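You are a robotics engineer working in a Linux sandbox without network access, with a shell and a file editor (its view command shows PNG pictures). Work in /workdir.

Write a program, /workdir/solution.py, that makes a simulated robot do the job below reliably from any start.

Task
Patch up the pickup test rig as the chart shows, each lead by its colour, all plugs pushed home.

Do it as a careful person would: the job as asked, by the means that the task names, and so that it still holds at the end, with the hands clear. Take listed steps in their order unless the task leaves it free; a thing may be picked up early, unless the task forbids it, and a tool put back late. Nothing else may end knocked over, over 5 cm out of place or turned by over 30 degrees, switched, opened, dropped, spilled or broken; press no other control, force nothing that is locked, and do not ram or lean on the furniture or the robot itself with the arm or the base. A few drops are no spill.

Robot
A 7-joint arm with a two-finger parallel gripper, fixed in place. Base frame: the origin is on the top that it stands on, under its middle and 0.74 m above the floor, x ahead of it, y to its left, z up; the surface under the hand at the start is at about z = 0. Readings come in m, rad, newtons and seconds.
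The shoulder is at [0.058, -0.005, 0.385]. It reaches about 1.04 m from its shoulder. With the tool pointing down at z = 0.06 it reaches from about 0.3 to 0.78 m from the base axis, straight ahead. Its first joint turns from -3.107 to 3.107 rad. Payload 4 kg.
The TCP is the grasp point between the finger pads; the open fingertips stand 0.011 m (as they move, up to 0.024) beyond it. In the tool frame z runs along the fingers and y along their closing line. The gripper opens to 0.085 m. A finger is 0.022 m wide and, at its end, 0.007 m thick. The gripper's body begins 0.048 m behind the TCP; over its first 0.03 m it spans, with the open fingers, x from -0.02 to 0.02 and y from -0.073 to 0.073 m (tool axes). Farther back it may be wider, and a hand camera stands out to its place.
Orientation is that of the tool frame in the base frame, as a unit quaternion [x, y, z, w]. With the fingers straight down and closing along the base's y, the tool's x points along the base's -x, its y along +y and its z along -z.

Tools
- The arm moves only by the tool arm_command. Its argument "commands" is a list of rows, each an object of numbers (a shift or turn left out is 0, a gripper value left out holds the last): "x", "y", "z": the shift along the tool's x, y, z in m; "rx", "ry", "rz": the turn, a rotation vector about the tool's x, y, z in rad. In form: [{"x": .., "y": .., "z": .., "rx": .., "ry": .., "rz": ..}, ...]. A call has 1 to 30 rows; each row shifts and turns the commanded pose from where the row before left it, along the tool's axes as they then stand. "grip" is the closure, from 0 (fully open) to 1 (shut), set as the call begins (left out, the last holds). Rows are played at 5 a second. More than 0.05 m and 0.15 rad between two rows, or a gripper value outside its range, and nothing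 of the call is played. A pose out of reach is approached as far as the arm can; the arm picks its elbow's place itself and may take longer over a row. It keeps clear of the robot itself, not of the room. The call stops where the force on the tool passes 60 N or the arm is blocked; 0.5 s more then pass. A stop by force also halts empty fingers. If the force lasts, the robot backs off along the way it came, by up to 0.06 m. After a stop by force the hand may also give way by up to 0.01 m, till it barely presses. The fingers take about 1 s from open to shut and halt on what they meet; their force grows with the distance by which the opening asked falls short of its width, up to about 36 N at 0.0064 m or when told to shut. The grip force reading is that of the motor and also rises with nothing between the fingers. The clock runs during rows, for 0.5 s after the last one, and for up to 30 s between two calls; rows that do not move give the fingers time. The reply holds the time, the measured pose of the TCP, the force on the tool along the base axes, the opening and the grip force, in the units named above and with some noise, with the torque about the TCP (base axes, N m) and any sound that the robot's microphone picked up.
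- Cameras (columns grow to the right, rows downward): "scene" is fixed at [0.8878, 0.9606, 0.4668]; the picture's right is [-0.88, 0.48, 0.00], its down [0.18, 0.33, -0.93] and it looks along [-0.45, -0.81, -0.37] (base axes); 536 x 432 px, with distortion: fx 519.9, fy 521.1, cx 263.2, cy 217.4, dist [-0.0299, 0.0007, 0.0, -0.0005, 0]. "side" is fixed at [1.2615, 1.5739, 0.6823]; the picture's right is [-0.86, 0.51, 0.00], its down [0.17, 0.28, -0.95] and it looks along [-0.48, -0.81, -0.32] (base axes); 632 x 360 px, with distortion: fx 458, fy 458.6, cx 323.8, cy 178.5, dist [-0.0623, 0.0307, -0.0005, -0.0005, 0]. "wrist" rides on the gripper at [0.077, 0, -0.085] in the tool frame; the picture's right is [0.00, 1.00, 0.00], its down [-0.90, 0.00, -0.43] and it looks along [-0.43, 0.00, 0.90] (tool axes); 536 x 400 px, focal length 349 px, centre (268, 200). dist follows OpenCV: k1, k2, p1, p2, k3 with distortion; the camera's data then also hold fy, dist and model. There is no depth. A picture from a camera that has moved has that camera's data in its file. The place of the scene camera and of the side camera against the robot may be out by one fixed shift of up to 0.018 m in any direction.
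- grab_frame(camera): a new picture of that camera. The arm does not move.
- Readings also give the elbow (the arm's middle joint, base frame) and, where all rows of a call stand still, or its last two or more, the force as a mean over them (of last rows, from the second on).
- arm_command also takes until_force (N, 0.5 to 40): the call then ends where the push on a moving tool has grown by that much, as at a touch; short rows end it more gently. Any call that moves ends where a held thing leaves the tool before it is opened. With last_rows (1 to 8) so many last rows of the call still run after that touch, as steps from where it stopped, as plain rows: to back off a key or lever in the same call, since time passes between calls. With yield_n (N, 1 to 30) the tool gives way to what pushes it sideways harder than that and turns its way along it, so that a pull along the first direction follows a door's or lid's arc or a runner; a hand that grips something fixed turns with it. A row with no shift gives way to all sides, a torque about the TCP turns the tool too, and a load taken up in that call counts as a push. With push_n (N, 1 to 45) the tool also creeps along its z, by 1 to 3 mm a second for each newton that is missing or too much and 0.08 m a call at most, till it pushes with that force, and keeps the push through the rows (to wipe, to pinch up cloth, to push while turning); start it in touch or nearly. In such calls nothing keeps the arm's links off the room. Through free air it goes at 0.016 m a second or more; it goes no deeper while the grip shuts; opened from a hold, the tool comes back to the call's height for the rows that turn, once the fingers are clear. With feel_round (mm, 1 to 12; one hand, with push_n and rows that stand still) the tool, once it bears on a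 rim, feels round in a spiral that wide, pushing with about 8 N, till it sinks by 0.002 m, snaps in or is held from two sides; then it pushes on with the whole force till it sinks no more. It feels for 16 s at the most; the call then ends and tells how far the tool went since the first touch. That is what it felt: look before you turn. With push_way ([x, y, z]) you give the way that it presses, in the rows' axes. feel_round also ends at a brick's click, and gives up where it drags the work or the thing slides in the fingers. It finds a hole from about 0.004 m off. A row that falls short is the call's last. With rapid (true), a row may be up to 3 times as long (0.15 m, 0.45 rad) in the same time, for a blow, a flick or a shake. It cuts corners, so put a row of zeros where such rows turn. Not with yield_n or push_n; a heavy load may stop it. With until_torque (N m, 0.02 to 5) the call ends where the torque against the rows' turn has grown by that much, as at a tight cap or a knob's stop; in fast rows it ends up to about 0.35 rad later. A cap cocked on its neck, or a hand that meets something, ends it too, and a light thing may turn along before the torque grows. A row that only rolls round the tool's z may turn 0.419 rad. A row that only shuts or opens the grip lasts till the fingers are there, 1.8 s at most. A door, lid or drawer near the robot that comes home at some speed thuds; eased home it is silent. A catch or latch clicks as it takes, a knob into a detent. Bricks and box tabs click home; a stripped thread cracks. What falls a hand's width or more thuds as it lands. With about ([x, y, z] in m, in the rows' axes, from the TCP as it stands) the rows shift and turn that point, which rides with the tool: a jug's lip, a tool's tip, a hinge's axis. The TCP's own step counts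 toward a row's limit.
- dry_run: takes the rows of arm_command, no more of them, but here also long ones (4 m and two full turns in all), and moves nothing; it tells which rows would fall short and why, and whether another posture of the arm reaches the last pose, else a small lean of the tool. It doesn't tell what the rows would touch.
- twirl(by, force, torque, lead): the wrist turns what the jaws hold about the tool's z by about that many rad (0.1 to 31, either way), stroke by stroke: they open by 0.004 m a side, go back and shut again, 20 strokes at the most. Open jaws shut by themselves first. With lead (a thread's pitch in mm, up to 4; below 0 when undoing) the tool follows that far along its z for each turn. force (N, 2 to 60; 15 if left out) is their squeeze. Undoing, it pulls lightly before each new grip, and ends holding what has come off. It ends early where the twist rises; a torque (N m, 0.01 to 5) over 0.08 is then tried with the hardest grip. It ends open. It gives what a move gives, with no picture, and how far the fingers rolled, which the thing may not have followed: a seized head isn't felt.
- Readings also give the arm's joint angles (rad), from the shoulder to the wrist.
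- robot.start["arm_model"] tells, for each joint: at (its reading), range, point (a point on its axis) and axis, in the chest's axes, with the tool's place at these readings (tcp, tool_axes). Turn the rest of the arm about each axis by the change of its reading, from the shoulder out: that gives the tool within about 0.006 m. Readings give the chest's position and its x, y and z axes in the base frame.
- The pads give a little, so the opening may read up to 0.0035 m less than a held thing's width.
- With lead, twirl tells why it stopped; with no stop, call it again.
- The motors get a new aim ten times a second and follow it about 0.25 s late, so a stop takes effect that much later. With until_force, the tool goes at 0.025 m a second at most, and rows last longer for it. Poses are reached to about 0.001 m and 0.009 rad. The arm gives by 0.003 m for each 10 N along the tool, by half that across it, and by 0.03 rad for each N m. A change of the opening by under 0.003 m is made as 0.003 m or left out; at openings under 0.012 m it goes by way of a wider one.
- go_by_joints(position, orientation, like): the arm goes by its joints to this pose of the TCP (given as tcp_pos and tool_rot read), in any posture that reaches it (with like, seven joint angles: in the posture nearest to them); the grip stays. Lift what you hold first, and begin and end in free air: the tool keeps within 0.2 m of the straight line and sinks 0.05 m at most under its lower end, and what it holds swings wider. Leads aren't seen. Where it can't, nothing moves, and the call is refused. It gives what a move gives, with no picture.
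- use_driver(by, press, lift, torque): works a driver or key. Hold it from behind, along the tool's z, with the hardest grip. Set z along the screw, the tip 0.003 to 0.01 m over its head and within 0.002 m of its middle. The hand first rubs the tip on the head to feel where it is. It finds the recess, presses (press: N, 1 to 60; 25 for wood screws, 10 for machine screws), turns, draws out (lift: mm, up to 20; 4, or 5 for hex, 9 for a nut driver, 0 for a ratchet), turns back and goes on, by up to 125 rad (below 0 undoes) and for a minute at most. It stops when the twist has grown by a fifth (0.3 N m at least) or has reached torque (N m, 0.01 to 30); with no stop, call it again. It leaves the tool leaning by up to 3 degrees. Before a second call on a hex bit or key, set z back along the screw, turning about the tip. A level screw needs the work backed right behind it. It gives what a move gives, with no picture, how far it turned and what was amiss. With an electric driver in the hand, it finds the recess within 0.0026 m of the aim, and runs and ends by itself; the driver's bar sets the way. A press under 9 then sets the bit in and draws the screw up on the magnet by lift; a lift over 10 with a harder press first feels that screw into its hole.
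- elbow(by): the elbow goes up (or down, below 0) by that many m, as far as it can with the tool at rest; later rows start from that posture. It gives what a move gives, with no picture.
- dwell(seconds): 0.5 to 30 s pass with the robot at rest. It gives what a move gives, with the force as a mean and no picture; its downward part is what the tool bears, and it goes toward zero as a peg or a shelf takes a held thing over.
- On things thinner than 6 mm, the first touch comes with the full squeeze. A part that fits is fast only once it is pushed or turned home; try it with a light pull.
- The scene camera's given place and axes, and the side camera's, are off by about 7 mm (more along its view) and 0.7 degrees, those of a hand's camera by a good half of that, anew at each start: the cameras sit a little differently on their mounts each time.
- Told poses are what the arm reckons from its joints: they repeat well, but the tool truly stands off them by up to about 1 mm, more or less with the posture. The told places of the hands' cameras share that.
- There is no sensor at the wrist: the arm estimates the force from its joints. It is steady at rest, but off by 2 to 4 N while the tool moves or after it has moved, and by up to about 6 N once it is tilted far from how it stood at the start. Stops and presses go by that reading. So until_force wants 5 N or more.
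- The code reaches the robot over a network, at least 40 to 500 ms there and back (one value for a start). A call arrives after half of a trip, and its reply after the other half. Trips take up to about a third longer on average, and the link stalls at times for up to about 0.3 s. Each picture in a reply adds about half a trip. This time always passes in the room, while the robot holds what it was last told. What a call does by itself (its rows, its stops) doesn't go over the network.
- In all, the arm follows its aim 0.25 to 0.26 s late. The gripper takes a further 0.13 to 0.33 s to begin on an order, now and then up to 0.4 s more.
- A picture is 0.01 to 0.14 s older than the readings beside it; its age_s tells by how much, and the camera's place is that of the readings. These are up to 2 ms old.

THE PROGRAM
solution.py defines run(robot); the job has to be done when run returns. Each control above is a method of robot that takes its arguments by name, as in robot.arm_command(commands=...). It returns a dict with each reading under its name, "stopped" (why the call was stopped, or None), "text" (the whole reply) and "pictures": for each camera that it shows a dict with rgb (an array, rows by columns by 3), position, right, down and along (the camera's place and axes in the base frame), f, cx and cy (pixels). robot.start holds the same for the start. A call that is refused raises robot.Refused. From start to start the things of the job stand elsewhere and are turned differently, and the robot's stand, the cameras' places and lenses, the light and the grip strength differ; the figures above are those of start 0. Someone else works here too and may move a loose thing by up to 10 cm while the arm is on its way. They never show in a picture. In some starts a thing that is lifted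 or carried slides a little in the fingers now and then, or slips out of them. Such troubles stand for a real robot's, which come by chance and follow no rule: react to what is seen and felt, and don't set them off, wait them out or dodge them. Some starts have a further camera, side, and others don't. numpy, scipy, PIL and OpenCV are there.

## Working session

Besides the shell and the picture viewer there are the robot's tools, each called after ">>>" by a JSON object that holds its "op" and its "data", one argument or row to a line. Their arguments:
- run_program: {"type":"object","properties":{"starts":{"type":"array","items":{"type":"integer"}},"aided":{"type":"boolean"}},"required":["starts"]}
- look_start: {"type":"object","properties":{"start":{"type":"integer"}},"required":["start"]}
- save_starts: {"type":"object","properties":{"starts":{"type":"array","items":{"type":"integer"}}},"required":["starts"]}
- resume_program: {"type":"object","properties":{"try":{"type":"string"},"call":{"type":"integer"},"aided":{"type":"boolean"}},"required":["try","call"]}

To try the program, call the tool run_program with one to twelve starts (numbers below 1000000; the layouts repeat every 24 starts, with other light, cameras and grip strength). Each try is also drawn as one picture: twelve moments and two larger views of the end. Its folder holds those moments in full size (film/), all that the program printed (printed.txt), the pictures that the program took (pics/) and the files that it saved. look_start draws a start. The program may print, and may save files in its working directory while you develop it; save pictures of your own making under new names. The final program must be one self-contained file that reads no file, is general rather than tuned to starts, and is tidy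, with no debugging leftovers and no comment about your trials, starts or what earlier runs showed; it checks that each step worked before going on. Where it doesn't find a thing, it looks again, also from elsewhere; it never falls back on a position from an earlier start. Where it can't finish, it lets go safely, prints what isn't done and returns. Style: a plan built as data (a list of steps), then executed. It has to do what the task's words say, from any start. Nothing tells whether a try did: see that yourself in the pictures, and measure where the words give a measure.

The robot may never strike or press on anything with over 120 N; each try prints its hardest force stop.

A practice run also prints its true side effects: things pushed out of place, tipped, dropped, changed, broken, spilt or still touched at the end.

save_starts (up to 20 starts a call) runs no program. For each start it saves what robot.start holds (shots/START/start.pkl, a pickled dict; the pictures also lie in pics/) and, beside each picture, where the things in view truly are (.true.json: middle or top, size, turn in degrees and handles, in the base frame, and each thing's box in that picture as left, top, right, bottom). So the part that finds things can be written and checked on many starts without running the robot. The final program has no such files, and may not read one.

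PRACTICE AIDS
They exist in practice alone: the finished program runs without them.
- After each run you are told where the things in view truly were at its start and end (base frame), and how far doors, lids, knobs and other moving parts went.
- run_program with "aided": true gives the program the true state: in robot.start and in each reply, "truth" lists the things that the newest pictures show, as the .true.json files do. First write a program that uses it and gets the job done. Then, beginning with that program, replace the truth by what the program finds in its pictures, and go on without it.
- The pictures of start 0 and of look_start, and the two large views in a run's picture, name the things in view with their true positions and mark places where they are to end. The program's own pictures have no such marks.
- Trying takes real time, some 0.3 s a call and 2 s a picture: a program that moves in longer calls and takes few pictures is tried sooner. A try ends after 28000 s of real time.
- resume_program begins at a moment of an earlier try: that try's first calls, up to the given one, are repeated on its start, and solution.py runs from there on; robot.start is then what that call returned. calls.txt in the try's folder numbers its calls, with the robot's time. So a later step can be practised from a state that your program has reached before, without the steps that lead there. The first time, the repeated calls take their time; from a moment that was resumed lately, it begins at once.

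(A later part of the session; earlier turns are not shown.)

```bash
cd /workdir && cat src/p2.py
```

```text
# ---------------------------------------------------------------- pictures

# Colours as (log red/green, log green/blue), counted from the colour of the table's wood.
HUES = {"white": (-0.18, -0.31), "red": (0.83, -0.21), "yellow": (0.0, 0.72),
        "blue": (-0.58, -0.89), "green": (-0.73, 0.15), "purple": (0.32, -1.04)}
WOOD = np.array([5.0, 0.22, 0.38])


def ramp(value, low, high):
    return np.clip((value - low) / (high - low), 0, 1)


def tones_of(rgb):
    """Log brightness and the two log colour ratios."""
    c = np.log(rgb.astype(np.float32) + 12)
    return np.stack([c.mean(-1), c[..., 0] - c[..., 1], c[..., 1] - c[..., 2]], -1)


def wood_tone(tones):
    """The tone of the lit table among these, or None if too little of it is there."""
    light, red, yellow = tones.T
    tones = tones[(red < 1.2 * yellow) & (red > 0.25 * yellow) & (red + yellow > 0.3)
                  & (light > 4.0)]
    if len(tones) < 60:
        return None
    low, high = np.percentile(tones[:, 0], [40, 90])
    tones = tones[(tones[:, 0] >= low) & (tones[:, 0] <= high)]
    warmth = tones[:, 1] + tones[:, 2]
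    return np.median(tones[warmth > 0.75 * np.percentile(warmth, 90)], 0)


class Picture:
    """One picture. mount is the camera's error (shift and turn in its own axes), wood the
    table's tone in the same camera's picture before."""

    def __init__(self, data, mount=None, wood=None):
        self.rgb = np.asarray(data["rgb"])
        self.size = np.array(self.rgb.shape[1::-1])
        self.focal = np.array([data["f"], data.get("fy", data["f"])])
        self.centre = np.array([data["cx"], data["cy"]]) - 0.5
        self.dist = np.asarray(data.get("dist", np.zeros(5)), float)
        self.told = (np.asarray(data["position"], float),
                     np.array([data["right"], data["down"], data["along"]], float).T)
        self.set_mount(np.zeros(6) if mount is None else mount)
        self.hidden = np.zeros(self.rgb.shape[:2], np.uint8)
        tones = tones_of(self.rgb)
        table = grid(np.arange(-0.2, 0.9, 0.01), np.arange(-0.7, 0.8, 0.01), [0.0])
        radius = np.hypot(table[:, 0], table[:, 1])
        table = table[(radius > 0.2) & (radius < (0.65 if wood is None else 0.95))]
        samples = self.sample(tones, table[self.shows(table)])
        if wood is not None and self.position[2] < 0.35:
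            samples = samples[(np.abs(samples - wood)[:, 1:] < (0.08, 0.12)).all(1)]
        self.wood = next(tone for tone in (wood_tone(samples), wood, WOOD) if tone is not None)
        self.tones = (tones - self.wood).astype(np.float32)
        self.maps = {}

    def set_mount(self, mount):
        self.position = self.told[0] + self.told[1] @ mount[:3]
        self.axes = self.told[1] @ turn(*mount[3:])

    def tool(self):
        """The tool's position and axes when a hand camera's picture was taken."""
        axes = self.told[1] @ CAMERA_AXES.T
        return self.told[0] - axes @ CAMERA_AT, axes

    def project(self, points):
        seen = (points - self.position) @ self.axes
        flat = seen[..., :2] / np.maximum(seen[..., 2:], 1e-4)
        r2 = np.minimum((flat ** 2).sum(-1, keepdims=True), 1.5)
        return flat * (1 + r2 * (self.dist[0] + r2 * self.dist[1])) * self.focal + self.centre

    def onto(self, pixels, point, normal):
        """Where the rays through a hand camera's pixels meet a plane."""
        rays = np.c_[(np.atleast_2d(pixels) - self.centre) / self.focal, np.ones(np.size(pixels) // 2)]
        rays = rays @ self.axes.T
        return self.position + rays * ((point - self.position) @ normal / (rays @ normal))[:, None]

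    def sample(self, image, points):
        """The image's values where these points appear."""
        pixels = np.clip(self.project(points), -1, self.size).astype(np.float32).reshape(-1, 2)
        count = len(pixels)
        pixels = np.pad(pixels, ((0, 1024 - count % 1024), (0, 0))).reshape(-1, 1024, 2)
        values = cv2.remap(image, pixels, None, cv2.INTER_LINEAR, borderMode=cv2.BORDER_REPLICATE)
        return values.reshape(-1, *image.shape[2:])[:count].reshape(
            points.shape[:-1] + image.shape[2:])

    def shows(self, points):
        pixels = self.project(points)
        inside = ((pixels >= 1) & (pixels <= self.size - 2)).all(-1)
        return inside & (self.sample(self.hidden, points) == 0)

    def cover(self, points, margin=3):
        """The part of the picture that a convex solid with these points covers."""
        mask = np.zeros_like(self.hidden)
        points = points[(points - self.position) @ self.axes[:, 2] > 0.015]
        if len(points) > 2:
            hull = cv2.convexHull(np.clip(self.project(points), -9000, 9000).astype(np.int32))
            cv2.fillConvexPoly(mask, hull, 255)
        return cv2.dilate(mask, np.ones((2 * margin + 1,) * 2, np.uint8))

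    def hide_fingers(self, opening):
        position, axes = self.tool()
        finger = finger_points(opening)
        for side, (low, high) in itertools.product((1, -1), ((-0.02, 0.03), (-0.07, -0.012))):
            part = finger[(finger[:, 2] > low) & (finger[:, 2] < high)] * [1, side, 1]
            if high < 0:
                part[:, 1] = side * np.maximum(np.abs(part[:, 1]), opening / 2 * 0.6)
            self.hidden |= self.cover(part @ axes.T + position, margin=10)

    def colour(self, name):
        """How much each pixel looks like a lead's colour, "black" or "slate", from 0 to 1."""
        if name not in self.maps:
            light, hue = self.tones[..., 0], self.tones[..., 1:]
            if name == "slate":
                share = ramp(-hue.sum(-1), 0.22, 0.42) * ramp(-light, 0.0, 0.2) * ramp(light, -1.4, -1.0)
            elif name == "black":
                vivid = np.max([self.colour(c) for c in HUES if c != "white"], 0)
                share = ramp(-light, 0.35, 0.85) * (1 - vivid)
            else:
                size = np.hypot(*HUES[name])
                way = np.array(HUES[name]) / size
                along, across = hue @ way, np.abs(hue @ [-way[1], way[0]])
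                if name == "white":
                    share = ramp(along, 0.14, 0.27) * ramp(-across, -0.15, -0.08)
                    share *= ramp(light, -0.4, -0.1) * ramp(-along, -0.65, -0.5)
                else:
                    share = ramp(along, 0.18 + 0.12 * size, 0.18 + 0.4 * size)
                    share *= ramp(0.45 * along - across, -0.05, 0.05)
            self.maps[name] = share.astype(np.float32)
        return self.maps[name]


# ---------------------------------------------------------------- the rig

def rig_looks():
    """Points on and round the rig, the way they face, and a weight: above 0 where the rig's
    slate colour should be, below 0 where it should not."""
    span, top, up = np.linspace, [RIG_HEIGHT], (0, 0, 1)
    parts = [(grid(span(-0.215, 0.215, 14), [-0.004], top), up, 1),
             (grid(span(-0.11, 0.215, 10), [-0.102], top), up, 1),
             (grid([0.19, 0.216], span(-0.09, -0.02, 4), top), up, 1),
             (grid([-0.11, -0.037, 0.037, 0.108], [-0.035, -0.06], top), up, 1),
             (grid([-0.148], span(-0.08, -0.035, 4), [0.1]), up, 1),
             (grid([-0.0736, 0.0, 0.0736], [-0.05], [0.09, 0.097]), up, -2),
             (grid([0.138, 0.15], [-0.045], top), up, -2),
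             (grid([-0.21, -0.19], span(-0.08, -0.035, 3), [0.1]), up, -1.5),
             (grid(span(-0.21, 0.21, 12), [0], [0.02, 0.075]), (0, 1, 0), -0.5),
             (grid(span(-0.21, 0.21, 12), [0.005], top), (0, 1, 2), -1),
             (grid(span(-0.1, 0.21, 8), [-0.113], top), (0, 1, 2), -1),
             (grid([-0.227], span(-0.1, -0.01, 4), top), (1, 0, 0.5), -1.5),
             (grid([0.227], span(-0.1, -0.01, 4), top), (-1, 0, 0.5), -1.5),
             (grid([-0.22], [-0.02, -0.09], [0.02, 0.06]), (-1, 0, 0), 1),
             (grid([0.22], [-0.02, -0.09], [0.02, 0.06]), (1, 0, 0), 1),
             (grid([-0.25], span(-0.1, 0, 4), [0]), (-1, 0, 0), -1),
             (grid([0.25], span(-0.1, 0, 4), [0]), (1, 0, 0), -1)]
    return np.array([(*point, *way, weight) for points, way, weight in parts for point in points])


def rig_match(picture, places):
    """How well the picture agrees with the rig standing at each place (x, y, yaw), up to 1."""
    looks, axes = rig_looks(), rig_axes(places[:, 2])
    points = looks[:, :3] @ axes + (places * [1, 1, 0])[:, None]
    sight = unit(picture.position - points)
    counted = looks[:, 6] * ((sight * (looks[:, 3:6] @ axes)).sum(-1) > 0.1) * picture.shows(points)
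    slate = picture.sample(picture.colour("slate"), points)
    dark, light = np.maximum(counted, 0), np.maximum(-counted, 0)
    return ((slate * dark).sum(1) / (dark.sum(1) + 8)
            - ((slate * light).sum(1) + 4) / (light.sum(1) + 8))


def climb(score, starts, steps):
    """Improve each start on ever finer grids; returns the places and their scores."""
    places = np.atleast_2d(starts)
    offsets = grid(*[np.arange(-2, 3)] * places.shape[1])
    offsets = offsets[np.argsort(np.abs(offsets).sum(1), kind="stable")]
    for step in steps:
        tried = places[:, None] + offsets * step
        scores = score(tried.reshape(-1, places.shape[1])).reshape(len(places), -1)
        places = tried[np.arange(len(places)), scores.argmax(1)]
    return places, scores.max(1)


def find_rig(pictures):
    """The rig's place (x, y, yaw) that agrees best with the pictures, and how well it does."""
    def score(places):
        parts = np.array_split(places, 1 + len(places) // 3000)
        return np.concatenate([sum(np.maximum(rig_match(picture, part), 0) for picture in pictures)
                               for part in parts])

    tops = grid(np.arange(-0.3, 0.85, 0.02), np.arange(-0.7, 0.85, 0.02), [RIG_HEIGHT])
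    radius = np.hypot(tops[:, 0], tops[:, 1])
    tops = tops[(radius > 0.22) & (radius < 0.85)]
    slate = sum(picture.shows(tops) * picture.sample(cv2.blur(picture.colour("slate"), (7, 7)), tops)
                for picture in pictures)
    places = np.array([[*(top - heading(yaw) * RIG_DEPTH / 2)[:2], yaw]
                       for top in tops[np.argsort(-slate)[:600]] for yaw in np.arange(48) * np.pi / 24])
    steps = [np.array([s, s, 4 * s]) for s in (0.008, 0.004, 0.002, 0.001)]
    places, scores = climb(score, places[np.argsort(-score(places))[:30]], steps)
    return places[scores.argmax()], scores.max()


def spot_contrast(picture, rig, points):
    """How much darker than a ring round it each point of the rig's face is."""
    angles = np.arange(8) * np.pi / 4
    ring = 0.0045 * np.c_[np.cos(angles), np.zeros(8), np.sin(angles)] @ rig.axes
    light = np.ascontiguousarray(picture.tones[..., 0])
    around = np.sort(picture.sample(light, points[..., None, :] + ring), -1)
    return around[..., 1] - picture.sample(light, points)


def fit_socket_row(picture, rig):
    """The place (x, y, yaw) near the rig's at which its sockets show best as dark spots."""
    span, scores = np.arange(-0.017, 0.0175, 0.001), []
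    origins, yaws = rig.world(grid(span, span, [0])), rig.yaw + np.arange(-0.08, 0.081, 0.005)
    for yaw in yaws:
        holes = origins[:, None] + grid(SOCKET_A, [0], [SOCKET_Z]) @ rig_axes(yaw)
        contrast = spot_contrast(picture, rig, holes) * picture.shows(holes)
        scores.append(np.clip(contrast, -0.1, 0.4).sum(1))
    yaw, origin = np.unravel_index(np.argmax(scores), np.shape(scores))
    return (*origins[origin, :2], yaws[yaw])


def find_hole(picture, rig, index, reach):
    """An empty socket's middle, looked for within reach of where it should be; or None."""
    span = np.arange(-reach, reach + 1e-6, 0.0005)
    points = rig.socket(index) + grid(span, [0], span) @ rig.axes
    contrast = spot_contrast(picture, rig, points)
    if contrast.max() < 0.22:
        return None
    middle, light = points[contrast.argmax()], np.ascontiguousarray(picture.tones[..., 0])
    patch = grid(np.linspace(-1, 1, 21), [0], np.linspace(-1, 1, 21))
    patch = 0.004 * patch[np.linalg.norm(patch, axis=1) <= 1] @ rig.axes
    for _ in range(3):
        values = picture.sample(light, middle + patch)
        weight = np.maximum(0.6 * np.percentile(values, 80) + 0.4 * values.min() - values, 0)
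        middle = middle + weight @ patch / (weight.sum() + 1e-9)
    return middle


def sight_holes(picture, rig, reach):
    """The pixel of each empty socket that the picture shows."""
    found = {}
    for index in range(len(SOCKET_A)):
        around = rig.socket(index) + grid([-0.008, 0.008], [0], [-0.008, 0.008]) @ rig.axes
        if index not in rig.filled and picture.shows(around).all():
            middle = find_hole(picture, rig, index, reach)
            if middle is not None:
                found[index] = picture.project(middle)
    return found


def calibrate(sightings, rig):
    """Fit the rig's place and the camera's mount to sightings [(picture, {socket: pixel})]."""
    def misfit(values):
        rig.place(*values[6:9])
        sway = values[9:].reshape(-1, 3)
        errors = [values[:3] / 0.003, values[3:6] / 0.006, sway.ravel() / 0.0005]
        for (picture, pixels), shift in zip(sightings, sway):
            picture.set_mount(values[:6])
            holes = np.array([rig.socket(index) for index in pixels]) + shift
            errors.append((picture.project(holes) - list(pixels.values())).ravel() / 0.25)
        return np.concatenate(errors)

    first = np.r_[np.zeros(6), rig.origin[:2], rig.yaw, np.zeros(3 * len(sightings))]
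    values = least_squares(misfit, first, x_scale=0.001).x
    values = least_squares(misfit, values, x_scale=0.001, loss="soft_l1", f_scale=2).x
    return values[:6], np.sqrt(np.mean(misfit(values) ** 2))


# ---------------------------------------------------------------- the chart

def chart_points(rig, along, up):
    """Points on the chart's leaning sheet, along the rig and up from the sheet's foot."""
    up, along = np.meshgrid(up, along, indexing="ij")
    return rig.world(np.stack([along, -0.17 - 0.42 * up, 0.07 + 0.91 * up], -1))


def chart_middle(picture, rig):
    """Where along the rig the middle of the chart's coloured lines appears."""
    along = np.arange(-0.4, 0.4, 0.002)
    points = chart_points(rig, along, np.arange(0.13, 0.22, 0.002))
    share = sum(picture.sample(picture.colour(colour), points) for colour in HUES if colour != "white")
    lines = along[(share * picture.shows(points)).mean(0) > 0.15]
    return (lines.min() + lines.max()) / 2 if len(lines) else 0.0


def read_chart(picture, rig):
    """Which two sockets each colour joins, from the chart's row of dots; None if unclear."""
    points = chart_points(rig, np.arange(-0.4, 0.4, 0.001), np.arange(0.3, 0.14, -0.001))
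    seen, dots = picture.shows(points), []
    for colour in HUES:
        if colour != "white":
            share = picture.sample(picture.colour(colour), points) * seen
            fill = cv2.GaussianBlur(share, (0, 0), 4.5, borderType=cv2.BORDER_CONSTANT)
            for _ in range(2):
                row, column = np.unravel_index(fill.argmax(), fill.shape)
                if fill[row, column] < 0.45:
                    return None
                dots.append((column, row, colour))
                cv2.circle(fill, (int(column), int(row)), 25, 0, -1)
    columns, rows, colours = zip(*sorted(dots))
    line = np.polyfit(columns, rows, 1)
    gaps = np.diff(columns)
    slots = np.r_[0, np.cumsum(np.round(gaps / np.median(gaps)))].astype(int)
    spacing = np.polyfit(slots, columns, 2)
    if (np.abs(np.polyval(line, columns) - rows).max() > 5 or slots[-1] >= len(SOCKET_A)
            or np.abs(np.polyval(spacing, slots) - columns).max() > 4 or len(set(slots)) < 10):
        return None

    # The white dots are outlines. They fill the gaps, and as many slots at the ends as are left.
    light = picture.sample(np.ascontiguousarray(picture.tones[..., 0]), points)
    circle = np.exp(1j * np.arange(16) * np.pi / 8)

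    def outlined(slot):
        column = np.polyval(spacing, slot)
        middles = grid(np.arange(-4, 5), np.arange(-4, 5)) @ [1, 1j]
        middles = middles + column + 1j * np.polyval(line, column)
        radii = np.polyval(np.polyder(spacing), slot) * np.array([0.08, 0.32, 0.18, 0.2, 0.22])
        spots = middles[:, None] + radii[:, None, None] * circle
        values = ndimage.map_coordinates(light, [spots.imag, spots.real], order=1, mode="nearest")
        return np.percentile(values[:2].min(0) - values[2:].min(0), 35, axis=1).max()

    fits = [min(outlined(k - first) for k in range(len(SOCKET_A)) if k - first not in slots)
            for first in range(len(SOCKET_A) - slots[-1])]
    first = int(np.argmax(fits))
    if fits[first] < 0.04 + 1.5 * max([0.0] + sorted(fits)[:-1]):
        return None
    named = dict(zip(slots + first, colours))
    return {colour: [k for k in range(len(SOCKET_A)) if named.get(k, "white") == colour]
            for colour in HUES}


# ---------------------------------------------------------------- the leads

def plug_looks():
    """Points (x, y, height of the surface) on a plug's body, beside it, ahead, on its boot."""
    body = grid(-np.linspace(PIN + 0.0013, BODY_END - 0.0022, 9), np.linspace(-0.0042, 0.0042, 5))
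    body = np.c_[body, np.sqrt(BODY_RADIUS ** 2 - body[:, 1] ** 2)]
    beside = grid(-np.linspace(PIN + 0.002, BODY_END - 0.002, 6), [-0.007, 0.007], [0.0])
    ahead = grid([-PIN + 0.0015, -PIN + 0.004], [-0.0035, 0.0035], [0.0043])
    boot = grid(-np.linspace(BODY_END + 0.0015, PLUG_END - 0.001, 4), [-0.0015, 0.0015], [0.003])
    return body, beside, ahead, boot


def plug_shares(picture, colour, tips, ways):
    """For plugs with these tips and ways: the colour on, beside and ahead of the body, and
    the black of the boot. Each is a share from 0 to 1."""
    sight = picture.position - (tips - 0.028 * ways)
    ahead = (sight * ways).sum(-1, keepdims=True)
    front = sight - ahead * ways
    front /= np.linalg.norm(front, axis=-1, keepdims=True)
    shares = []
    for part, (points, name) in enumerate(zip(plug_looks(), (colour, colour, colour, "black"))):
        up = np.where(ahead > 0, -front, front) if part == 2 else front
        axes = np.stack([ways, np.cross(front, ways), up], 1)
        shares.append(picture.sample(picture.colour(name), points @ axes + tips[:, None]).mean(1))
    return np.array(shares)


def plug_score(shares):
    return np.array([1.0, -0.35, -0.3, 0.6]) @ shares


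class Plug:
    """A plug: its colour, its pin's tip, and the way that it points. A piece of cord that is
    to be gripped counts as a thin plug."""

    def __init__(self, colour, tip, way, radius=BODY_RADIUS):
        self.colour, self.tip, self.way, self.radius = colour, tip, way, radius
        self.middle = tip - way * (PIN + BODY_END) / 2


def fit_lying_plugs(picture, colour, middles):
    """The plugs of this colour that lie on the table near these middles."""
    def lines(places):
        ways = np.c_[np.cos(places[:, 2]), np.sin(places[:, 2]), np.zeros(len(places))]
        return places * [1, 1, 0] + UP * BODY_RADIUS + ways * (PIN + BODY_END) / 2, ways

    def score(places):
        return plug_score(plug_shares(picture, colour, *lines(places)))

    starts = []
    for middle in middles:
        tried = np.array([[*(middle + heading(yaw) * slide)[:2], yaw]
                          for yaw in np.arange(32) * np.pi / 16 for slide in (-0.007, 0, 0.007)])
        starts.append(tried[score(tried).argmax()])
    steps = [np.array([s, s, 40 * s]) for s in (0.002, 0.001, 0.0004)]
    places, scores = climb(score, starts, steps)
    tips, ways = lines(places)
    body, beside, _, boot = plug_shares(picture, colour, tips, ways)
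    plugs = []
    for k in np.argsort(-scores):
        plug = Plug(colour, tips[k], ways[k])
        whole = picture.shows(tips[k] - np.outer([PIN, 0.03, PLUG_END], ways[k])).all()
        if whole and body[k] > 0.6 and boot[k] > 0.3 and beside[k] < 0.65 and scores[k] > 0.8:
            if all(np.linalg.norm(plug.middle - other.middle) > 0.0095 for other in plugs):
                plugs.append(plug)
    return plugs


def body_ends(picture, colour, tip, way):
    """For a plug that should have this tip and way: by how much the front and the rear end of
    its body appear shifted along it, and how sharp they are."""
    tint = unit(np.array([0.5 if colour == "white" else 0.15, *HUES[colour]]))
    side = unit(np.cross(picture.position - tip, way))
    axes = np.array([way, side, np.cross(way, side)])
    shifts = np.arange(-0.009, 0.009, 0.0001)
    rim = np.array([-0.0035, -0.0028, 0.0028, 0.0035])
    front = np.c_[np.full(4, 0.0005 - PIN), rim, np.sqrt(BODY_RADIUS ** 2 - rim ** 2)]
    rear = grid([-BODY_END - 0.0002], [-0.001, 0.0, 0.001], [0.0042])
    found = []
    for edge, inward in ((front, -1), (rear, 1)):
        points = tip + edge @ axes + shifts[:, None, None] * way
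        steps = sum(picture.sample(picture.tones, points + inward * gap * way).mean(1)
                    - picture.sample(picture.tones, points - inward * gap * way).mean(1)
                    for gap in (0.0003, 0.0007, 0.0012)) / 3
        if edge is front and colour == "white":
            # A shadow on the body changes its brightness, but not its hue.
            steps[:, 0] = np.minimum(np.abs(steps[:, 0]), 3 * np.maximum(steps[:, 1:] @ tint[1:], 0))
        found.append((shifts[(steps @ tint).argmax()], (steps @ tint).max()))
    return np.array(found).T


def seat_of(picture, rig, socket, colour):
    """By how much a plug of this colour stands out of the socket; None if it isn't seen."""
    skews, outs = grid(np.arange(-0.3, 0.31, 0.02), np.arange(0, 0.0125, 0.001)).T
    ways = np.c_[np.cos(rig.yaw + skews), np.sin(rig.yaw + skews), 0 * skews]
    tips = rig.socket(socket) + ways * (PIN - outs)[:, None]
    shares = plug_shares(picture, colour, tips, ways)
    best = (shares[0] - 0.35 * shares[1] + 0.6 * shares[3]).argmax()
    (_, shift), (_, sharpness) = body_ends(picture, colour, tips[best], ways[best])
    return outs[best] - shift if shares[0, best] > 0.4 and sharpness > 0.1 else None


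def side_offset(picture, tip, way):
    """How far to its left a held plug appears, from the mirror line of its boot."""
    side = unit(np.cross(picture.position - tip, way))
    light = np.ascontiguousarray(picture.tones[..., 0])
    shifts = np.arange(-0.002, 0.00201, 0.00005)
    half = grid(-np.linspace(BODY_END - 0.008, BODY_END + 0.006, 15), np.linspace(0.001, 0.011, 26))
    middles = tip + half[:, :1] * way + shifts[:, None, None] * side
    left, right = (picture.sample(light, middles + sign * half[:, 1:] * side) for sign in (1, -1))
    likeness = [np.corrcoef(np.diff(a), np.diff(b))[0, 1] for a, b in zip(left, right)]
    return shifts[np.argmax(likeness)] * side


class Table:
    """What was last seen on the table round the rig, in cells along the rig's a and d."""

    CELL = 0.0015
    UNSEEN, BARE, OTHER = 0, 1, 2
    CODES = {colour: 3 + k for k, colour in enumerate(HUES)}

    def __init__(self, rig):
        self.rig, self.plugs = rig, []
        a, d = np.arange(-0.63, 0.63, self.CELL), np.arange(-0.26, 0.47, self.CELL)
        self.corner = np.array([a[0], d[0]])
        self.points = rig.world(grid(a, d, [0.003])).reshape(len(a), len(d), 3)
        self.free = rig.distance(self.points) > -0.002
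        self.cells = np.zeros((len(a), len(d)), np.uint8)
        self.outdate()

    def outdate(self):
        """Nothing counts as just seen any more."""
        self.latest, self.fresh = [], np.zeros(self.cells.shape, bool)

    def at(self, points, layer=None):
        index = np.rint((self.rig.local(points)[..., :2] - self.corner) / self.CELL).astype(int)
        index = np.clip(index, 0, np.array(self.cells.shape) - 1)
        return (self.cells if layer is None else layer)[index[..., 0], index[..., 1]]

    def hide_solids(self, picture):
        span = np.linspace
        case = grid(span(-RIG_HALF, RIG_HALF, 12), [-RIG_DEPTH, 0], [0, RIG_HEIGHT])
        pickups = grid([-0.216, -0.12], [-0.092, -0.014], [0.104])
        chart = grid(span(-0.27, 0.27, 12), [-0.14, -0.33], [0, 0.1])
        plate = grid(span(-0.09, 0.12, 6), span(-0.14, 0.21, 8), [0.06, 0.108])
        column = grid([0.01, 0.11], [-0.05, 0.05], span(0.1, 0.45, 12))
        for solid in (*map(self.rig.world, (case, pickups, chart)), plate, column):
            picture.hidden |= picture.cover(solid, margin=1)

    def update(self, picture):
        """Take in a hand camera's picture. latest are the plugs in it, fresh the cells."""
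        self.hide_solids(picture)
        sight = picture.position - self.points
        seen = self.free & picture.shows(self.points)
        seen &= np.linalg.norm(sight, axis=-1) < min(0.62, 2.2 * picture.position[2])
        tones = picture.sample(cv2.GaussianBlur(picture.tones, (0, 0), 0.8), self.points)
        woody = (np.abs(tones[..., 1]) < 0.14) & (np.abs(tones[..., 2]) < 0.24)
        cells = np.where(woody & (tones[..., 0] > -0.95), self.BARE, self.OTHER)
        found = []
        for colour, code in self.CODES.items():
            share = picture.sample(picture.colour(colour), self.points) * seen
            cells[share > 0.4] = code
            thick = cv2.GaussianBlur(share, (0, 0), 0.004 / self.CELL)
            peaks = np.argwhere((thick > 0.56) & (thick == ndimage.maximum_filter(thick, 7)))
            peaks = peaks[np.argsort(-thick[tuple(peaks.T)])[:40]]
            if len(peaks):
                found += fit_lying_plugs(picture, colour, self.points[tuple(peaks.T)])
        self.cells[seen] = cells[seen]
        found = [plug for plug in found if not self.is_plugged(plug, picture)]
        self.latest, self.fresh = found, ndimage.binary_erosion(seen | ~self.free, iterations=8)
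        self.plugs = found + [
            old for old in self.plugs if not self.at(old.middle, self.fresh) and not any(
                new.colour == old.colour and np.linalg.norm(new.middle - old.middle) < 0.02
                for new in found)]

    def is_plugged(self, plug, picture):
        """Is this only the image of a plug that sits in a socket?"""
        pixel = picture.project(plug.middle)
        size = picture.focal[0] / np.linalg.norm(plug.middle - picture.position)
        return any(np.linalg.norm(picture.project(self.rig.socket(index, 0.0135)) - pixel)
                   < 0.012 * size for index, colour in self.rig.filled.items()
                   if colour == plug.colour)

    def of_colour(self, colour):
        return [plug for plug in self.plugs if plug.colour == colour]

    def cord_pieces(self, colour):
        """The straight pieces of a lead's cord, each pointing towards the nearest plug."""
        points, pieces = self.points[self.cells == self.CODES[colour]], []
        for middle in points[::10]:
            near = points[np.linalg.norm(points - middle, axis=1) < 0.018]
            if len(near) > 25:
                spread, ways = np.linalg.eigh(np.cov(near.T))
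                if spread[1] < 0.0022 ** 2 and spread[2] > 0.009 ** 2:
                    way = ways[:, 2] * (1 if ways[:, 2] @ self.to_plug(colour, middle) >= 0 else -1)
                    pieces.append(Plug(colour, near.mean(0) + way * (PIN + BODY_END) / 2, way, CORD_RADIUS))
        return pieces

    def to_plug(self, colour, point):
        """The step from a point to the middle of the lead's nearest known plug."""
        return min((plug.middle - point for plug in self.of_colour(colour)),
                   key=np.linalg.norm, default=np.zeros(3))

    def forget(self, colour):
        """The lead has been moved."""
        self.plugs = [plug for plug in self.plugs if plug.colour != colour]
        own = ndimage.binary_dilation(self.cells == self.CODES[colour], iterations=6)
        self.cells[own & np.isin(self.cells, (self.OTHER, self.CODES[colour]))] = self.BARE

    def lies_over(self, upper, lower):
        """The share of their crossings at which one lead lies over the other."""
        def near(colour):
            labels, _ = ndimage.label(self.cells == self.CODES[colour], np.ones((3, 3)))
            long = (np.bincount(labels.ravel())[labels] > 45) & (labels > 0)
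            return ndimage.binary_dilation(long, iterations=3)

        labels, crossings = ndimage.label(near(upper) & near(lower))
        count = 0
        for middle in ndimage.center_of_mass(labels > 0, labels, range(1, crossings + 1)):
            a, d = np.rint(middle).astype(int)
            core = self.cells[a - 1:a + 2, d - 1:d + 2]
            count += (core == self.CODES[upper]).sum() > (core == self.CODES[lower]).sum()
        return count / max(crossings, 1)

    def spots(self, middle=None, radius=0.0):
        """Points spread over the open table, or over its part round a middle."""
        spots = self.rig.world(grid(np.arange(-0.56, 0.57, 0.02), np.arange(-0.12, 0.41, 0.02), [0]))
        spots = spots[self.rig.distance(spots + 0.005 * UP) > 0.01]
        if middle is None:
            return spots
        return spots[np.linalg.norm((spots - middle)[:, :2], axis=1) < radius]

    def room(self):
        """For each cell, how far it is to anything but bare table."""
        taken = ndimage.binary_opening(self.cells == self.OTHER, iterations=2)
        taken |= (self.cells > self.OTHER) | (self.cells == self.UNSEEN) | ~self.free
        for socket in self.rig.filled:
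            taken |= np.linalg.norm(self.points - self.rig.socket(socket, 0.08), axis=-1) < 0.08
        taken[[0, -1]] = taken[:, [0, -1]] = True
        return ndimage.distance_transform_edt(~taken) * self.CELL
```

```bash
cd /workdir && cat src/p3.py
```

```text
# ---------------------------------------------------------------- motion

def course(poses, step, blend):
    """Poses a step apart along straight legs; so many rows blend at the ends and corners."""
    poses = np.asarray(poses, float)
    legs = np.diff(poses, axis=0)
    angles = np.hypot(legs[:, 3], np.linalg.norm(legs[:, 4:], axis=1))
    rows = np.maximum(np.linalg.norm(legs[:, :3], axis=1) / step, angles / 0.135)
    times = np.r_[0, np.cumsum(rows + 1e-6)]
    ticks = np.linspace(0, times[-1], int(np.ceil(times[-1])) + 1)[1:]
    dense = np.stack([np.interp(ticks, times, column) for column in poses.T], 1)
    padded = np.vstack([[poses[0]] * (blend - 1) + list(dense) + [poses[-1]] * (blend - 1)])
    return np.lib.stride_tricks.sliding_window_view(padded, blend, axis=0).mean(-1)


def rows_along(start, poses, most=(0.049, 0.148)):
    """Command rows from the start through the poses, none longer than most (m, rad)."""
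    rows, here = [], start
    for pose in poses:
        angle = Rotation.from_matrix(axes_of(here).T @ axes_of(pose)).magnitude()
        parts = 1 + int(max(np.linalg.norm(pose[:3] - here[:3]) / most[0], angle / most[1]))
        for there in np.linspace(here, pose, parts + 1)[1:]:
            axes = axes_of(here)
            twist = Rotation.from_matrix(axes.T @ axes_of(there)).as_rotvec()
            values = map(float, [*axes.T @ (there[:3] - here[:3]), *twist])
            rows.append(dict(zip(("x", "y", "z", "rx", "ry", "rz"), values)))
            here = there
    return rows


def wound_pose(position, axes, angles):
    """The pose with as many full turns in its yaw as the wrist's joints have made."""
    twist = angles[6] + angles[4] * np.cos(angles[5]) - np.pi
    return pose_of(position, axes, bearing(wrist_of(pose_of(position, axes))) + twist)


class Joints:
    """The arm's joints, from the model that the robot gives of itself."""

    def __init__(self, start):
        model, chest = start["arm_model"], np.array(start["chest axes"], float)
        self.at, self.range = np.array(model["at"]), np.array(model["range"]).T
        self.points = model["point"] @ chest + start["chest position"]
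        self.axes = unit(model["axis"] @ chest)
        self.tcp = model["tcp"] @ chest + start["chest position"]
        self.tool = (model["tool_axes"] @ chest).T
        self.solved = {}

    def forward(self, angles):
        """For rows of joint angles: the TCP's positions, the tool's axes, and how far the
        forearm stays from the robot's pole."""
        turns = Rotation.from_rotvec(((angles - self.at)[..., None] * self.axes).reshape(-1, 3))
        turns = turns.as_matrix().reshape(-1, 7, 3, 3)
        links = np.diff(np.vstack([self.points, self.tcp]), axis=0)
        points, turned = [np.tile(self.points[0], (len(angles), 1))], np.eye(3)
        for k in range(7):
            turned = turned @ turns[:, k]
            points.append(points[-1] + turned @ links[k])
        forearm = np.linspace(points[3], points[5], 9)[..., :2]
        return points[7], turned @ self.tool, np.linalg.norm(forearm - POLE, axis=-1).min(0)

    def solve(self, pose):
        """Angles for the pose with the elbow up and the wrist clear of its stops, or None."""
        def misfit(angles):
            positions, axes, room = self.forward(angles)
            twist = Rotation.from_matrix(axes @ axes_of(pose).T).as_rotvec()
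            return np.c_[300 * (positions - pose[:3]), 100 * twist, 0.5 * angles[:, [2, 4]],
                         2 * np.maximum(np.abs(angles[:, 6]) - 2.5, 0),
                         40 * np.maximum(POLE_ROOM + 0.045 - room, 0)]

        def slopes(angles):
            errors = misfit(angles + np.vstack([np.zeros(7), 1e-6 * np.eye(7)]))
            return (errors[1:] - errors[0]).T / 1e-6

        if tuple(pose) not in self.solved:
            low, high = self.range + [[0.01], [-0.01]]
            first = [bearing(wrist_of(pose)), 0.6, 0, 1.7, 0, 0.8, twist_of(pose) + np.pi]
            fit = least_squares(lambda angles: misfit(angles[None])[0],
                                np.clip(first, low + 0.2, high - 0.2), slopes, (low, high), max_nfev=60)
            self.solved[tuple(pose)] = fit.x if np.abs(fit.fun[:6]).max() < 0.5 else None
        return self.solved[tuple(pose)]

    def path(self, angles, stops):
        """Rows of joint angles that lead from these through the stops, or None."""
        path = [angles]
        for stop in stops:
            goal = self.solve(stop)
            if goal is None:
                return None
            if np.abs(goal - path[-1]).max() > 0.01:
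                parts = 1 + int(abs(goal[0] - path[-1][0]) / 1.1)
                path += list(np.linspace(path[-1], goal, parts + 1)[1:])

    def poses(self, path):
        """The hand's poses on the way along a path, and the forearm's room at each."""
        angles = np.vstack([path[0]] + [np.linspace(a, b, 4 + int(np.abs(b - a).max() / 0.12))
                                        for a, b in zip(path, path[1:])])
        positions, axes, room = self.forward(angles)
        return np.array([wound_pose(*frame) for frame in zip(positions, axes, angles)]), room


class Arm:
    """Moves the hand, and keeps track of the pose that it was last told."""

    def __init__(self, robot):
        self.robot, self.reply, self.heard = robot, robot.start, ""
        self.joints, self.opening = Joints(robot.start), FULL_OPENING
        self.aim = self.pose()

    def angles(self):
        return np.array(self.reply["joint angles"])

    def pose(self):
        axes = Rotation.from_quat(self.reply["tool_rot"]).as_matrix()
        return wound_pose(self.reply["tcp_pos"], axes, self.angles())

    def width(self):
        return self.reply["gripper_width"]

    def arrive(self, reply, aim):
        """Take in the reply to a move. Returns True if the force asked for ended the move."""
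        self.reply, stopped = reply, reply["stopped"]
        self.heard += str(reply.get("heard") or "")
        self.aim = self.pose() if stopped else aim
        if stopped and "as much as was asked" not in stopped:
            raise Trouble("the arm was stopped: " + stopped)
        return bool(stopped)

    def send(self, rows, aim, **options):
        grip = float(np.clip(1 - self.opening / FULL_OPENING, 0, 1))
        try:
            reply = self.robot.arm_command(commands=rows, grip=grip, **options)
        except self.robot.Refused as refusal:
            raise Trouble(f"the move was refused: {refusal}") from None
        return self.arrive(reply, aim)

    def grip(self, opening):
        if opening != self.opening:
            self.opening = opening
            self.send([{"x": 0.0}], self.aim)

    def go_to(self, angles):
        """Take these joint angles; tells whether the robot was willing to."""
        (position,), (axes,), _ = self.joints.forward(angles[None])
        try:
            reply = self.robot.go_by_joints(position=position.tolist(), like=angles.tolist(),
                                            orientation=Rotation.from_matrix(axes).as_quat().tolist())
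        except self.robot.Refused:
            return False
        self.arrive(reply, wound_pose(position, axes, angles))
        self.check_place()
        return True

    def go(self, path):
        """Follow a path of joint angles through free air, if there is one; tells whether the
        arm did. Where something holds the arm up, it backs off the way it came."""
        if path is None:
            return False
        for before, angles in zip(path, path[1:]):
            try:
                if not self.go_to(angles):
                    return False
            except Trouble:
                self.go_to(before)
                raise
        return True

    def check_place(self):
        if np.linalg.norm((self.pose() - self.aim)[:3]) > 0.012:
            raise Trouble("the hand did not get to where it was sent")

    def follow(self, stops, step=0.012):
        """Go through a few poses nearby, on straight lines."""
        poses = within_reach(course([self.aim, *stops], step, 2))
        for first in range(0, len(poses), 15):
            part = poses[first:first + 15]
            self.send(rows_along(self.aim, part), part[-1])
        self.check_place()

    def settle(self, pose):
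        """Go to the pose, and once more if the joints' friction leaves much over."""
        self.follow([pose])
        error = (pose - self.pose())[:3]
        if np.linalg.norm(error) > 0.0013:
            self.follow([shifted(pose, 0.6 * error)])

    def press(self, by, force, step=0.0015):
        """Creep by this much until the force is met; tells whether it was."""
        end = shifted(self.aim, by)
        rows = rows_along(self.aim, course([self.aim, end], max(step, np.linalg.norm(by) / 29), 1))
        return self.send(rows, end, until_force=force)

    def relax(self):
        """Stop pushing, and stay put."""
        self.send(rows_along(self.aim, [self.pose()]), self.pose())


def routes(start, end, levels):
    """Lists of stops from start to end: up to a level, across to a second one, and down.
    levels holds such pairs of heights, the best first."""
    low, offered = min(start[2], end[2]), set()
    for pair, longest in itertools.product(levels, (np.inf, 0.2, 0.08)):
        lifts = np.maximum(pair, low) - [start[2], end[2]]
        rise, drop = (shifted(pose, UP * lift * (lift > 0.015)) for pose, lift in zip((start, end), lifts))
        stops = []
        for here, there in zip((start, rise, drop), (rise, drop, end)):
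            if np.any(here != there):
                parts = 1 + int(np.linalg.norm((there - here)[:3]) / longest)
                stops += list(np.linspace(here, there, parts + 1)[1:])
        key = np.round(stops, 4).tobytes()
        if key not in offered:
            offered.add(key)
            yield [*within_twist(within_reach([start] + stops))[1:-1], end]


# ---------------------------------------------------------------- planning

def viewing(cameras, axes, points):
    """The hand poses with these tool axes that put the camera at these places, and for each
    which of the points are in its picture, clear of the fingers."""
    poses = shifted(pose_of(np.zeros(3), axes), cameras - axes @ CAMERA_AT)
    right, down, along = ((points - cameras[:, None]) @ (axes @ CAMERA_AXES)).transpose(2, 0, 1)
    return poses, (np.abs(right) < 0.68 * along) & (down > -0.48 * along) & (down < 0.1 * along)


def table_views(rig, points, height, start):
    """Hand poses with the camera at this height, first those that show most of the points."""
    cameras = rig.world(grid(np.arange(-0.55, 0.56, 0.1), np.arange(-0.04, 0.5, 0.08), [height]))
    points = points[::1 + len(points) // 300]
    cameras = cameras[np.linalg.norm(cameras[:, None] - points, axis=-1).min(1) < 1.1 * height]
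    shares = np.array([0.03, 0.06, 0.08, 0.1, 0.16, 0.22])[:, None, None, None] / height
    open_sight = rig.distance(points + shares * (cameras[:, None] - points)).min(0) > 0
    open_sight &= np.linalg.norm(cameras[:, None] - points, axis=-1) < 1.35 * height
    poses, scores = [], []
    for yaw, tilt in grid(np.arange(16) * np.pi / 8 + rig.yaw, [-0.3, 0.0, 0.25]):
        tried, framed = viewing(cameras, hand_axes(yaw, tilt), points)
        poses.append(tried)
        scores.append((open_sight & framed).mean(1))
    return best_views(rig, np.vstack(poses), np.concatenate(scores), start)


def chart_views(rig, middle, half, start):
    """Hand poses that show this stretch of the chart's row of dots, the closest first."""
    band = chart_points(rig, [middle - half, middle + half], [0.17, 0.25]).reshape(-1, 3)
    cameras = rig.world(grid(middle + np.arange(-0.12, 0.13, 0.04), np.arange(0, 0.33, 0.03),
                             np.arange(0.3, 0.7, 0.03)))
    sights = cameras - band.mean(0)
    sizes = 0.1 * (sights @ ([0, 0.91, 0.42] @ rig.axes)) / np.linalg.norm(sights, axis=1) ** 3
    poses, scores = [], []
    for swing, tilt in grid([-0.2, 0.0, 0.2], np.arange(0.2, 1.1, 0.1)):
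        tried, framed = viewing(cameras, hand_axes(rig.yaw + swing, tilt), band)
        poses.append(tried)
        scores.append(framed.all(1) * sizes * (1 - abs(swing) / 2) * (rig.local(tried[:, :3])[:, 1] > -0.1))
    return best_views(rig, np.vstack(poses), np.concatenate(scores), start)


def best_views(rig, poses, scores, start):
    """The best of the scored poses that are in reach and clear, with the way there counted in."""
    options = []
    for k in np.flatnonzero((reach_margin(poses) > 0.005) & (scores > 0)):
        for pose in windings(poses[k]):
            effort = 0.03 * abs(pose[3] - start[3]) + 0.1 * np.linalg.norm((pose - start)[:3])
            options.append((scores[k] * (1 - effort), pose))
    poses = [pose for _, pose in sorted(options, key=lambda option: -option[0])[:60]]
    return [pose for pose in poses if rig.clearance(pose, FULL_OPENING)[0] > 0.02]


class Grasp:
    """A way to hold a lying plug, with the fingertips down on the table. The pads' middle is
    back from the pin's tip; a flipped hand has its camera on the side of the pin.
    direct tells whether the plug can go into a socket from this hold."""

    def __init__(self, plug, tilt, roll, back, opening, flipped=False):
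        self.plug, self.opening = plug, opening
        self.direct = plug.radius == BODY_RADIUS and not flipped
        axes = hand_axes(bearing(plug.way) + np.pi * flipped, tilt, roll)
        held = plug.tip - back * plug.way
        corners = grid([-0.011, 0.011], np.array([-1, 1]) * (opening / 2 + 0.007), [FINGER_TIP])
        depth = (held[2] + (corners @ axes[2]).min()) / axes[2, 2]
        self.pose = pose_of(held - depth * axes[:, 2], axes)
        self.note_hold(self.pose)
        body = self.tip - np.outer(np.arange(PIN, BODY_END, 0.001), self.way)
        self.hold = (np.clip(FINGER_TIP - body[:, 2], 0, 0.005) / 0.11
                     * ramp(-np.abs(body[:, 0]), -0.0115, -0.0105)).sum()
        self.cost = 1.5 * (1 - self.hold) + 0.5 * abs(roll) + 0.3 * abs(tilt) + 0.3 * (opening < 0.02)

    def note_hold(self, pose):
        """Keep the plug's tip and way in the axes of the tool, whose fingers centre it."""
        axes = axes_of(pose) * [1, 0, 1]
        self.tip, self.way = (self.plug.tip - pose[:3]) @ axes, unit(self.plug.way @ axes)

    def correct(self, picture):
        """Take in how the held plug has slid and pitched, by the least change that explains
        where the ends of its body appear."""
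        position, axes = picture.tool()
        tip, way = position + axes @ self.tip, axes @ self.way
        shifts, sharpness = body_ends(picture, self.plug.colour, tip, way)
        if sharpness[1] < 0.1:
            raise Trouble("the plug is not seen between the fingers")
        up, pivot = np.cross(self.way, [0, 1, 0]), self.tip[0] / self.way[0]
        ends = np.array([PIN, BODY_END])
        sight = self.tip - np.outer(ends, self.way) + 0.0045 * up - CAMERA_AT
        slants = -(sight @ self.way) / (sight @ up)
        spread = np.array([0.002, 0.001, 0.06])
        effects = np.c_[np.ones(2), slants, slants * (pivot - ends)] * spread
        noise = np.where(sharpness < 0.1, 0.02, 0.00025)
        weights = np.linalg.solve(effects @ effects.T + np.diag(noise ** 2), shifts)
        slide, rise, pitch = spread * (weights @ effects)
        self.tip = self.tip + slide * self.way + (rise + pitch * pivot) * up
        self.tip[1] += side_offset(picture, tip, way) @ axes[:, 1]
        self.way = unit(self.way + pitch * up)


def insertions(rig, grasp, socket):
    """(cost, pose) with the held plug level and its tip at the socket's mouth, the best first."""
    way, tilt = heading(rig.yaw), np.arctan2(grasp.way[2], -grasp.way[0])
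    rolls = np.array([0, -0.1, 0.1, -0.2, 0.2, -0.3, 0.3, -0.42, 0.42])
    axes = [hand_axes(rig.yaw, tilt, roll) for roll in rolls]
    poses = np.array([pose_of(rig.socket(socket) - a @ grasp.tip, a) for a in axes])
    home = shifted(poses, PIN * way)
    reach = np.minimum(reach_margin(home), reach_margin(shifted(poses, -STAND_OFF * way)))
    clear = rig.clearance(home, RELEASE, but=socket)
    costs = np.abs(rolls) + 0.6 * ramp(-reach, -0.015, 0) + 0.8 * ramp(-clear, -0.007, -0.002)
    return [(costs[k], poses[k]) for k in np.argsort(costs) if reach[k] > 0 and clear[k] > 0.001]


def clutter(table, grasp):
    """What lies where the fingers come down, as a cost."""
    axes, plug = axes_of(grasp.pose), grasp.plug
    aside = np.linspace(0.0095, grasp.opening / 2 + 0.008, 6)
    prints = grid(np.linspace(-0.012, 0.012, 9), np.r_[aside, -aside], [FINGER_TIP])
    prints = prints @ axes.T + grasp.pose[:3]
    cost = 4 * np.mean(table.at(prints) > table.OTHER)
    for other in table.plugs:
        if other is not plug and np.linalg.norm(other.middle - plug.middle) < 0.07:
            spine = other.tip - np.outer(np.linspace(0.004, PLUG_END, 12), other.way)
            gap = np.linalg.norm((prints[:, None] - spine)[..., :2], axis=-1).min()
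            cost += 1.5 * ramp(-gap, -BODY_RADIUS - 0.002, -BODY_RADIUS + 0.002)
    return cost


def best_grasp(table, plug, sockets):
    """The best grasp for bringing the plug into one of the sockets, or None. It may be one
    that only serves to lay the plug somewhere else first."""
    rig, grasps, best = table.rig, [], None
    tilts = (0.0, 0.09, 0.17, 0.26, 0.35, 0.44, 0.52, 0.62, -0.09, -0.17, -0.26, -0.35, -0.44, -0.52)
    for tilt, back, flipped in itertools.product(tilts, (0.028, 0.031, 0.034, 0.037, 0.041), (0, 1)):
        tried = [Grasp(plug, tilt, roll, back, opening, flipped)
                 for roll in (0.0, -0.08, 0.08, -0.16, 0.16) for opening in OPENINGS]
        for grasp, margin in zip(tried, reach_margin([grasp.pose for grasp in tried])):
            if margin > 0 and grasp.hold > 0.15:
                grasp.cost += 0.5 * ramp(-margin, -0.015, 0) + REGRASP * (not grasp.direct)
                grasps.append(grasp)
    for grasp in sorted(grasps, key=lambda grasp: grasp.cost):
        if best and grasp.cost >= best.cost:
            break
        clear = rig.clearance([grasp.pose, hover_of(grasp.pose)], grasp.opening).min()
        if clear < 0.004:
            continue
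        grasp.cost += clutter(table, grasp) + 0.5 * ramp(-clear, -0.012, -0.004)
        if grasp.direct and not (best and grasp.cost >= best.cost):
            costs = [cost for socket in sockets for cost, _ in insertions(rig, grasp, socket)]
            cost = min(costs, default=np.inf) + 1.5 * ramp(-grasp.hold, -0.6, -0.2)
            grasp.cost += min(cost, REGRASP)
            grasp.direct = cost < REGRASP
        if not best or grasp.cost < best.cost:
            best = grasp
    return best


def awkwardness(rig, spots):
    """How hard it is for the hand to come down at these spots of the table, from 0 to 2."""
    upright = np.c_[spots * [1, 1, 0] + FINGER_TIP * UP, 0 * spots]
    return (ramp(-rig.distance(spots + 0.06 * UP), -0.11, -0.04)
            + ramp(-reach_margin(upright), -0.06, 0))


def drags(table, colour):
    """(pose, step) with which the shut fingertips drag a lead into the open, the best first."""
    rig, room, options = table.rig, table.room(), []
    parts = table.of_colour(colour) + table.cord_pieces(colour)[::2]
    points = np.array([part.middle for part in parts]).reshape(-1, 3) * [1, 1, 0]
    from_plug = np.array([np.linalg.norm(table.to_plug(colour, point)) for point in points])
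    for yaw, lean, spin in grid(np.arange(12) * np.pi / 6, [0, 0.2, 0.4, 0.6], np.arange(4) * np.pi / 2):
        axes, way = hand_axes(yaw, -lean) @ turn(z=spin), heading(yaw)
        edge = 0.007 if abs(np.sin(spin)) > 0.5 else 0.011
        tip = hand_axes(yaw, -lean) @ [-edge, 0, FINGER_TIP]
        poses, step = shifted(pose_of(-tip, axes), points - 0.012 * way), 0.11 * way
        costs = (awkwardness(rig, points + step) + lean + 4 * np.abs(from_plug - 0.03)
                 + ramp(-table.at(points - 0.018 * way, room), -0.012, -0.004)
                 + ramp(-table.at(points + step, room), -0.05, 0))
        usable = np.minimum(reach_margin(poses), reach_margin(shifted(poses, step))) > 0.005
        options += [(cost, pose, step) for cost, pose in zip(costs[usable], poses[usable])]
    options.sort(key=lambda option: option[0])
    clear = ((wound, step) for _, pose, step in options
             if rig.clearance([hover_of(pose), pose, shifted(pose, step)], 0.0).min() > 0.008
             for wound in windings(pose))
    return list(itertools.islice(clear, 12))


def hover_of(pose):
    return within_reach(drawn_back(pose, HOVER))


def approach_of(rig, insertion):
    return within_reach(shifted(drawn_back(insertion, 0.05), -0.025 * heading(rig.yaw)))


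def swing_cost(rig, sockets, grasp_pose, insertion):
    """For the second plug's way from the table to its socket: 0 if the lead ends as a plain
    bow, more if it gets a loop. The poses count their full turns."""
    first, second = sockets
    chord = bearing(grasp_pose[:3] - rig.socket(first, PLUG_END))
    swing = insertion[3] - grasp_pose[3]
    bend = wrap(chord - rig.yaw - np.pi) + wrap(grasp_pose[3] - chord) + swing
    return abs(bend - np.pi * np.sign(second - first)) / (2 * np.pi) + 0.05 * abs(swing)


def landings(table, sockets):
    """(cost, socket, way): where the free plug can be laid when the held one goes into that
    socket. The way leads from the socket to the free plug."""
    rig, room, found = table.rig, table.room(), []
    waiting = [code for colour, code in table.CODES.items() if colour not in rig.filled.values()]
    for pair, angle in itertools.product((sockets, sockets[::-1]), np.arange(-1.5, 1.51, 0.1)):
        yaw = rig.yaw + np.pi + angle
        track = rig.socket(pair[0], PLUG_END) * [1, 1, 0] + np.outer(
            np.linspace(0, TOUCH_DOWN, 80), heading(yaw))
        spot = track[0] + LAID * heading(yaw)
        poses = [np.r_[spot[:2], 0.025, yaw + off, 0, 0] for off in (-0.7, 0.0, 0.7)]
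        ends = windings(np.r_[rig.socket(pair[1], 0.03), rig.yaw, 0, 0])
        swings = [min(swing_cost(rig, pair, start, end) for start in windings(pose) for end in ends)
                  for pose in poses]
        solid = rig.distance(track[-20:] + 0.08 * UP).min()
        cost = (3 * ramp(-reach_margin(poses[1]), -0.04, 0.04) + 3 * ramp(-solid, -0.13, -0.03)
                + 2 * ramp(-table.at(track[-20:], room).min(), -0.07, 0)
                + 0.4 * np.isin(table.at(track), waiting).any() + 0.2 * angle ** 2 + np.mean(swings))
        if solid > 0.03:
            found.append((cost, pair[0], heading(yaw)))
    return sorted(found, key=lambda landing: landing[0])


def laying_legs(grasp, landing, end):
    """From above the landing spot down to the end, in an arc that keeps the lead stretched."""
    ahead, span = 0.04 * heading(bearing(axes_of(end) @ grasp.way)), (end[:3] - landing) * [1, 1, 0]
    legs = [np.r_[landing + ahead + HANG * UP, end[3], 0, 0]]
    last = np.arctan2(end[2], np.linalg.norm(span))
    for share in (0.0, 0.25, 0.5, 0.75):
        angle = np.pi / 2 + share * (last - np.pi / 2)
        radius = STRETCHED + share * (np.hypot(end[2], np.linalg.norm(span)) - STRETCHED)
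        place = landing + radius * (np.cos(angle) * unit(span) + np.sin(angle) * UP)
        legs.append(np.r_[place + (1 - share) * ahead, end[3], share * end[4:]])
    return list(within_twist(within_reach(legs))) + [end]


def resting_poses(table, grasp, start, anchor):
    """Poses that lay the held plug where it is easy to take again, the best first.
    The anchor is where the cord leaves the lead's other plug, if that sits in its socket;
    without one, the whole lead is to lie stretched out."""
    def drawbacks(points):
        return ramp(-table.at(points, room), -0.06, -0.015) + awkwardness(table.rig, points)

    room, spots, poses, costs = table.room(), table.spots(), [], []
    base = 3 * drawbacks(spots) + np.linalg.norm((spots - start[:3])[:, :2], axis=1)
    for swing in np.arange(-3, 3.1, 0.5):
        axes = turn(z=start[3] + swing - grasp.pose[3]) @ axes_of(grasp.pose)
        way = heading(bearing(axes @ grasp.way))
        tried = shifted(pose_of(UP * grasp.pose[2], axes, start[3] + swing), spots)
        cost = base + 0.1 * abs(swing) + 3 * drawbacks(spots + 0.06 * way) * (grasp.plug.radius < BODY_RADIUS)
        usable = (reach_margin(tried) > 0.005) & (np.abs(twist_of(tried) + np.pi) < np.pi)
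        if anchor is None:
            cost += drawbacks(spots - LAID * way) + drawbacks(spots - TOUCH_DOWN * way)
            usable &= table.rig.distance(spots - TOUCH_DOWN * way + 0.08 * UP) > 0.03
        else:
            cost += 1 - unit(spots - anchor) @ way
            usable &= np.linalg.norm(spots - anchor, axis=1) < CORD - 0.04
        poses += list(tried[usable])
        costs += list(cost[usable])
    return [poses[k] for k in np.argsort(costs)[:120:6]]


def order_of_leads(table, wiring):
    """The colours in the order in which the leads are least in one another's way."""
    def hindrance(first, later):
        a, d, _ = table.rig.local(table.points[table.cells == table.CODES[later]]).T
        near = np.exp(-((a - SOCKET_A[wiring[first]].mean()) / 0.18) ** 2 - (d / 0.3) ** 2) * (d > 0)
        return near.sum() / (1 + len(near)) + 0.6 * table.lies_over(later, first)

    costs = {pair: hindrance(*pair) for pair in itertools.permutations(wiring, 2)}
    return min(itertools.permutations(wiring),
               key=lambda order: sum(costs[pair] for pair in itertools.combinations(order, 2)))
```

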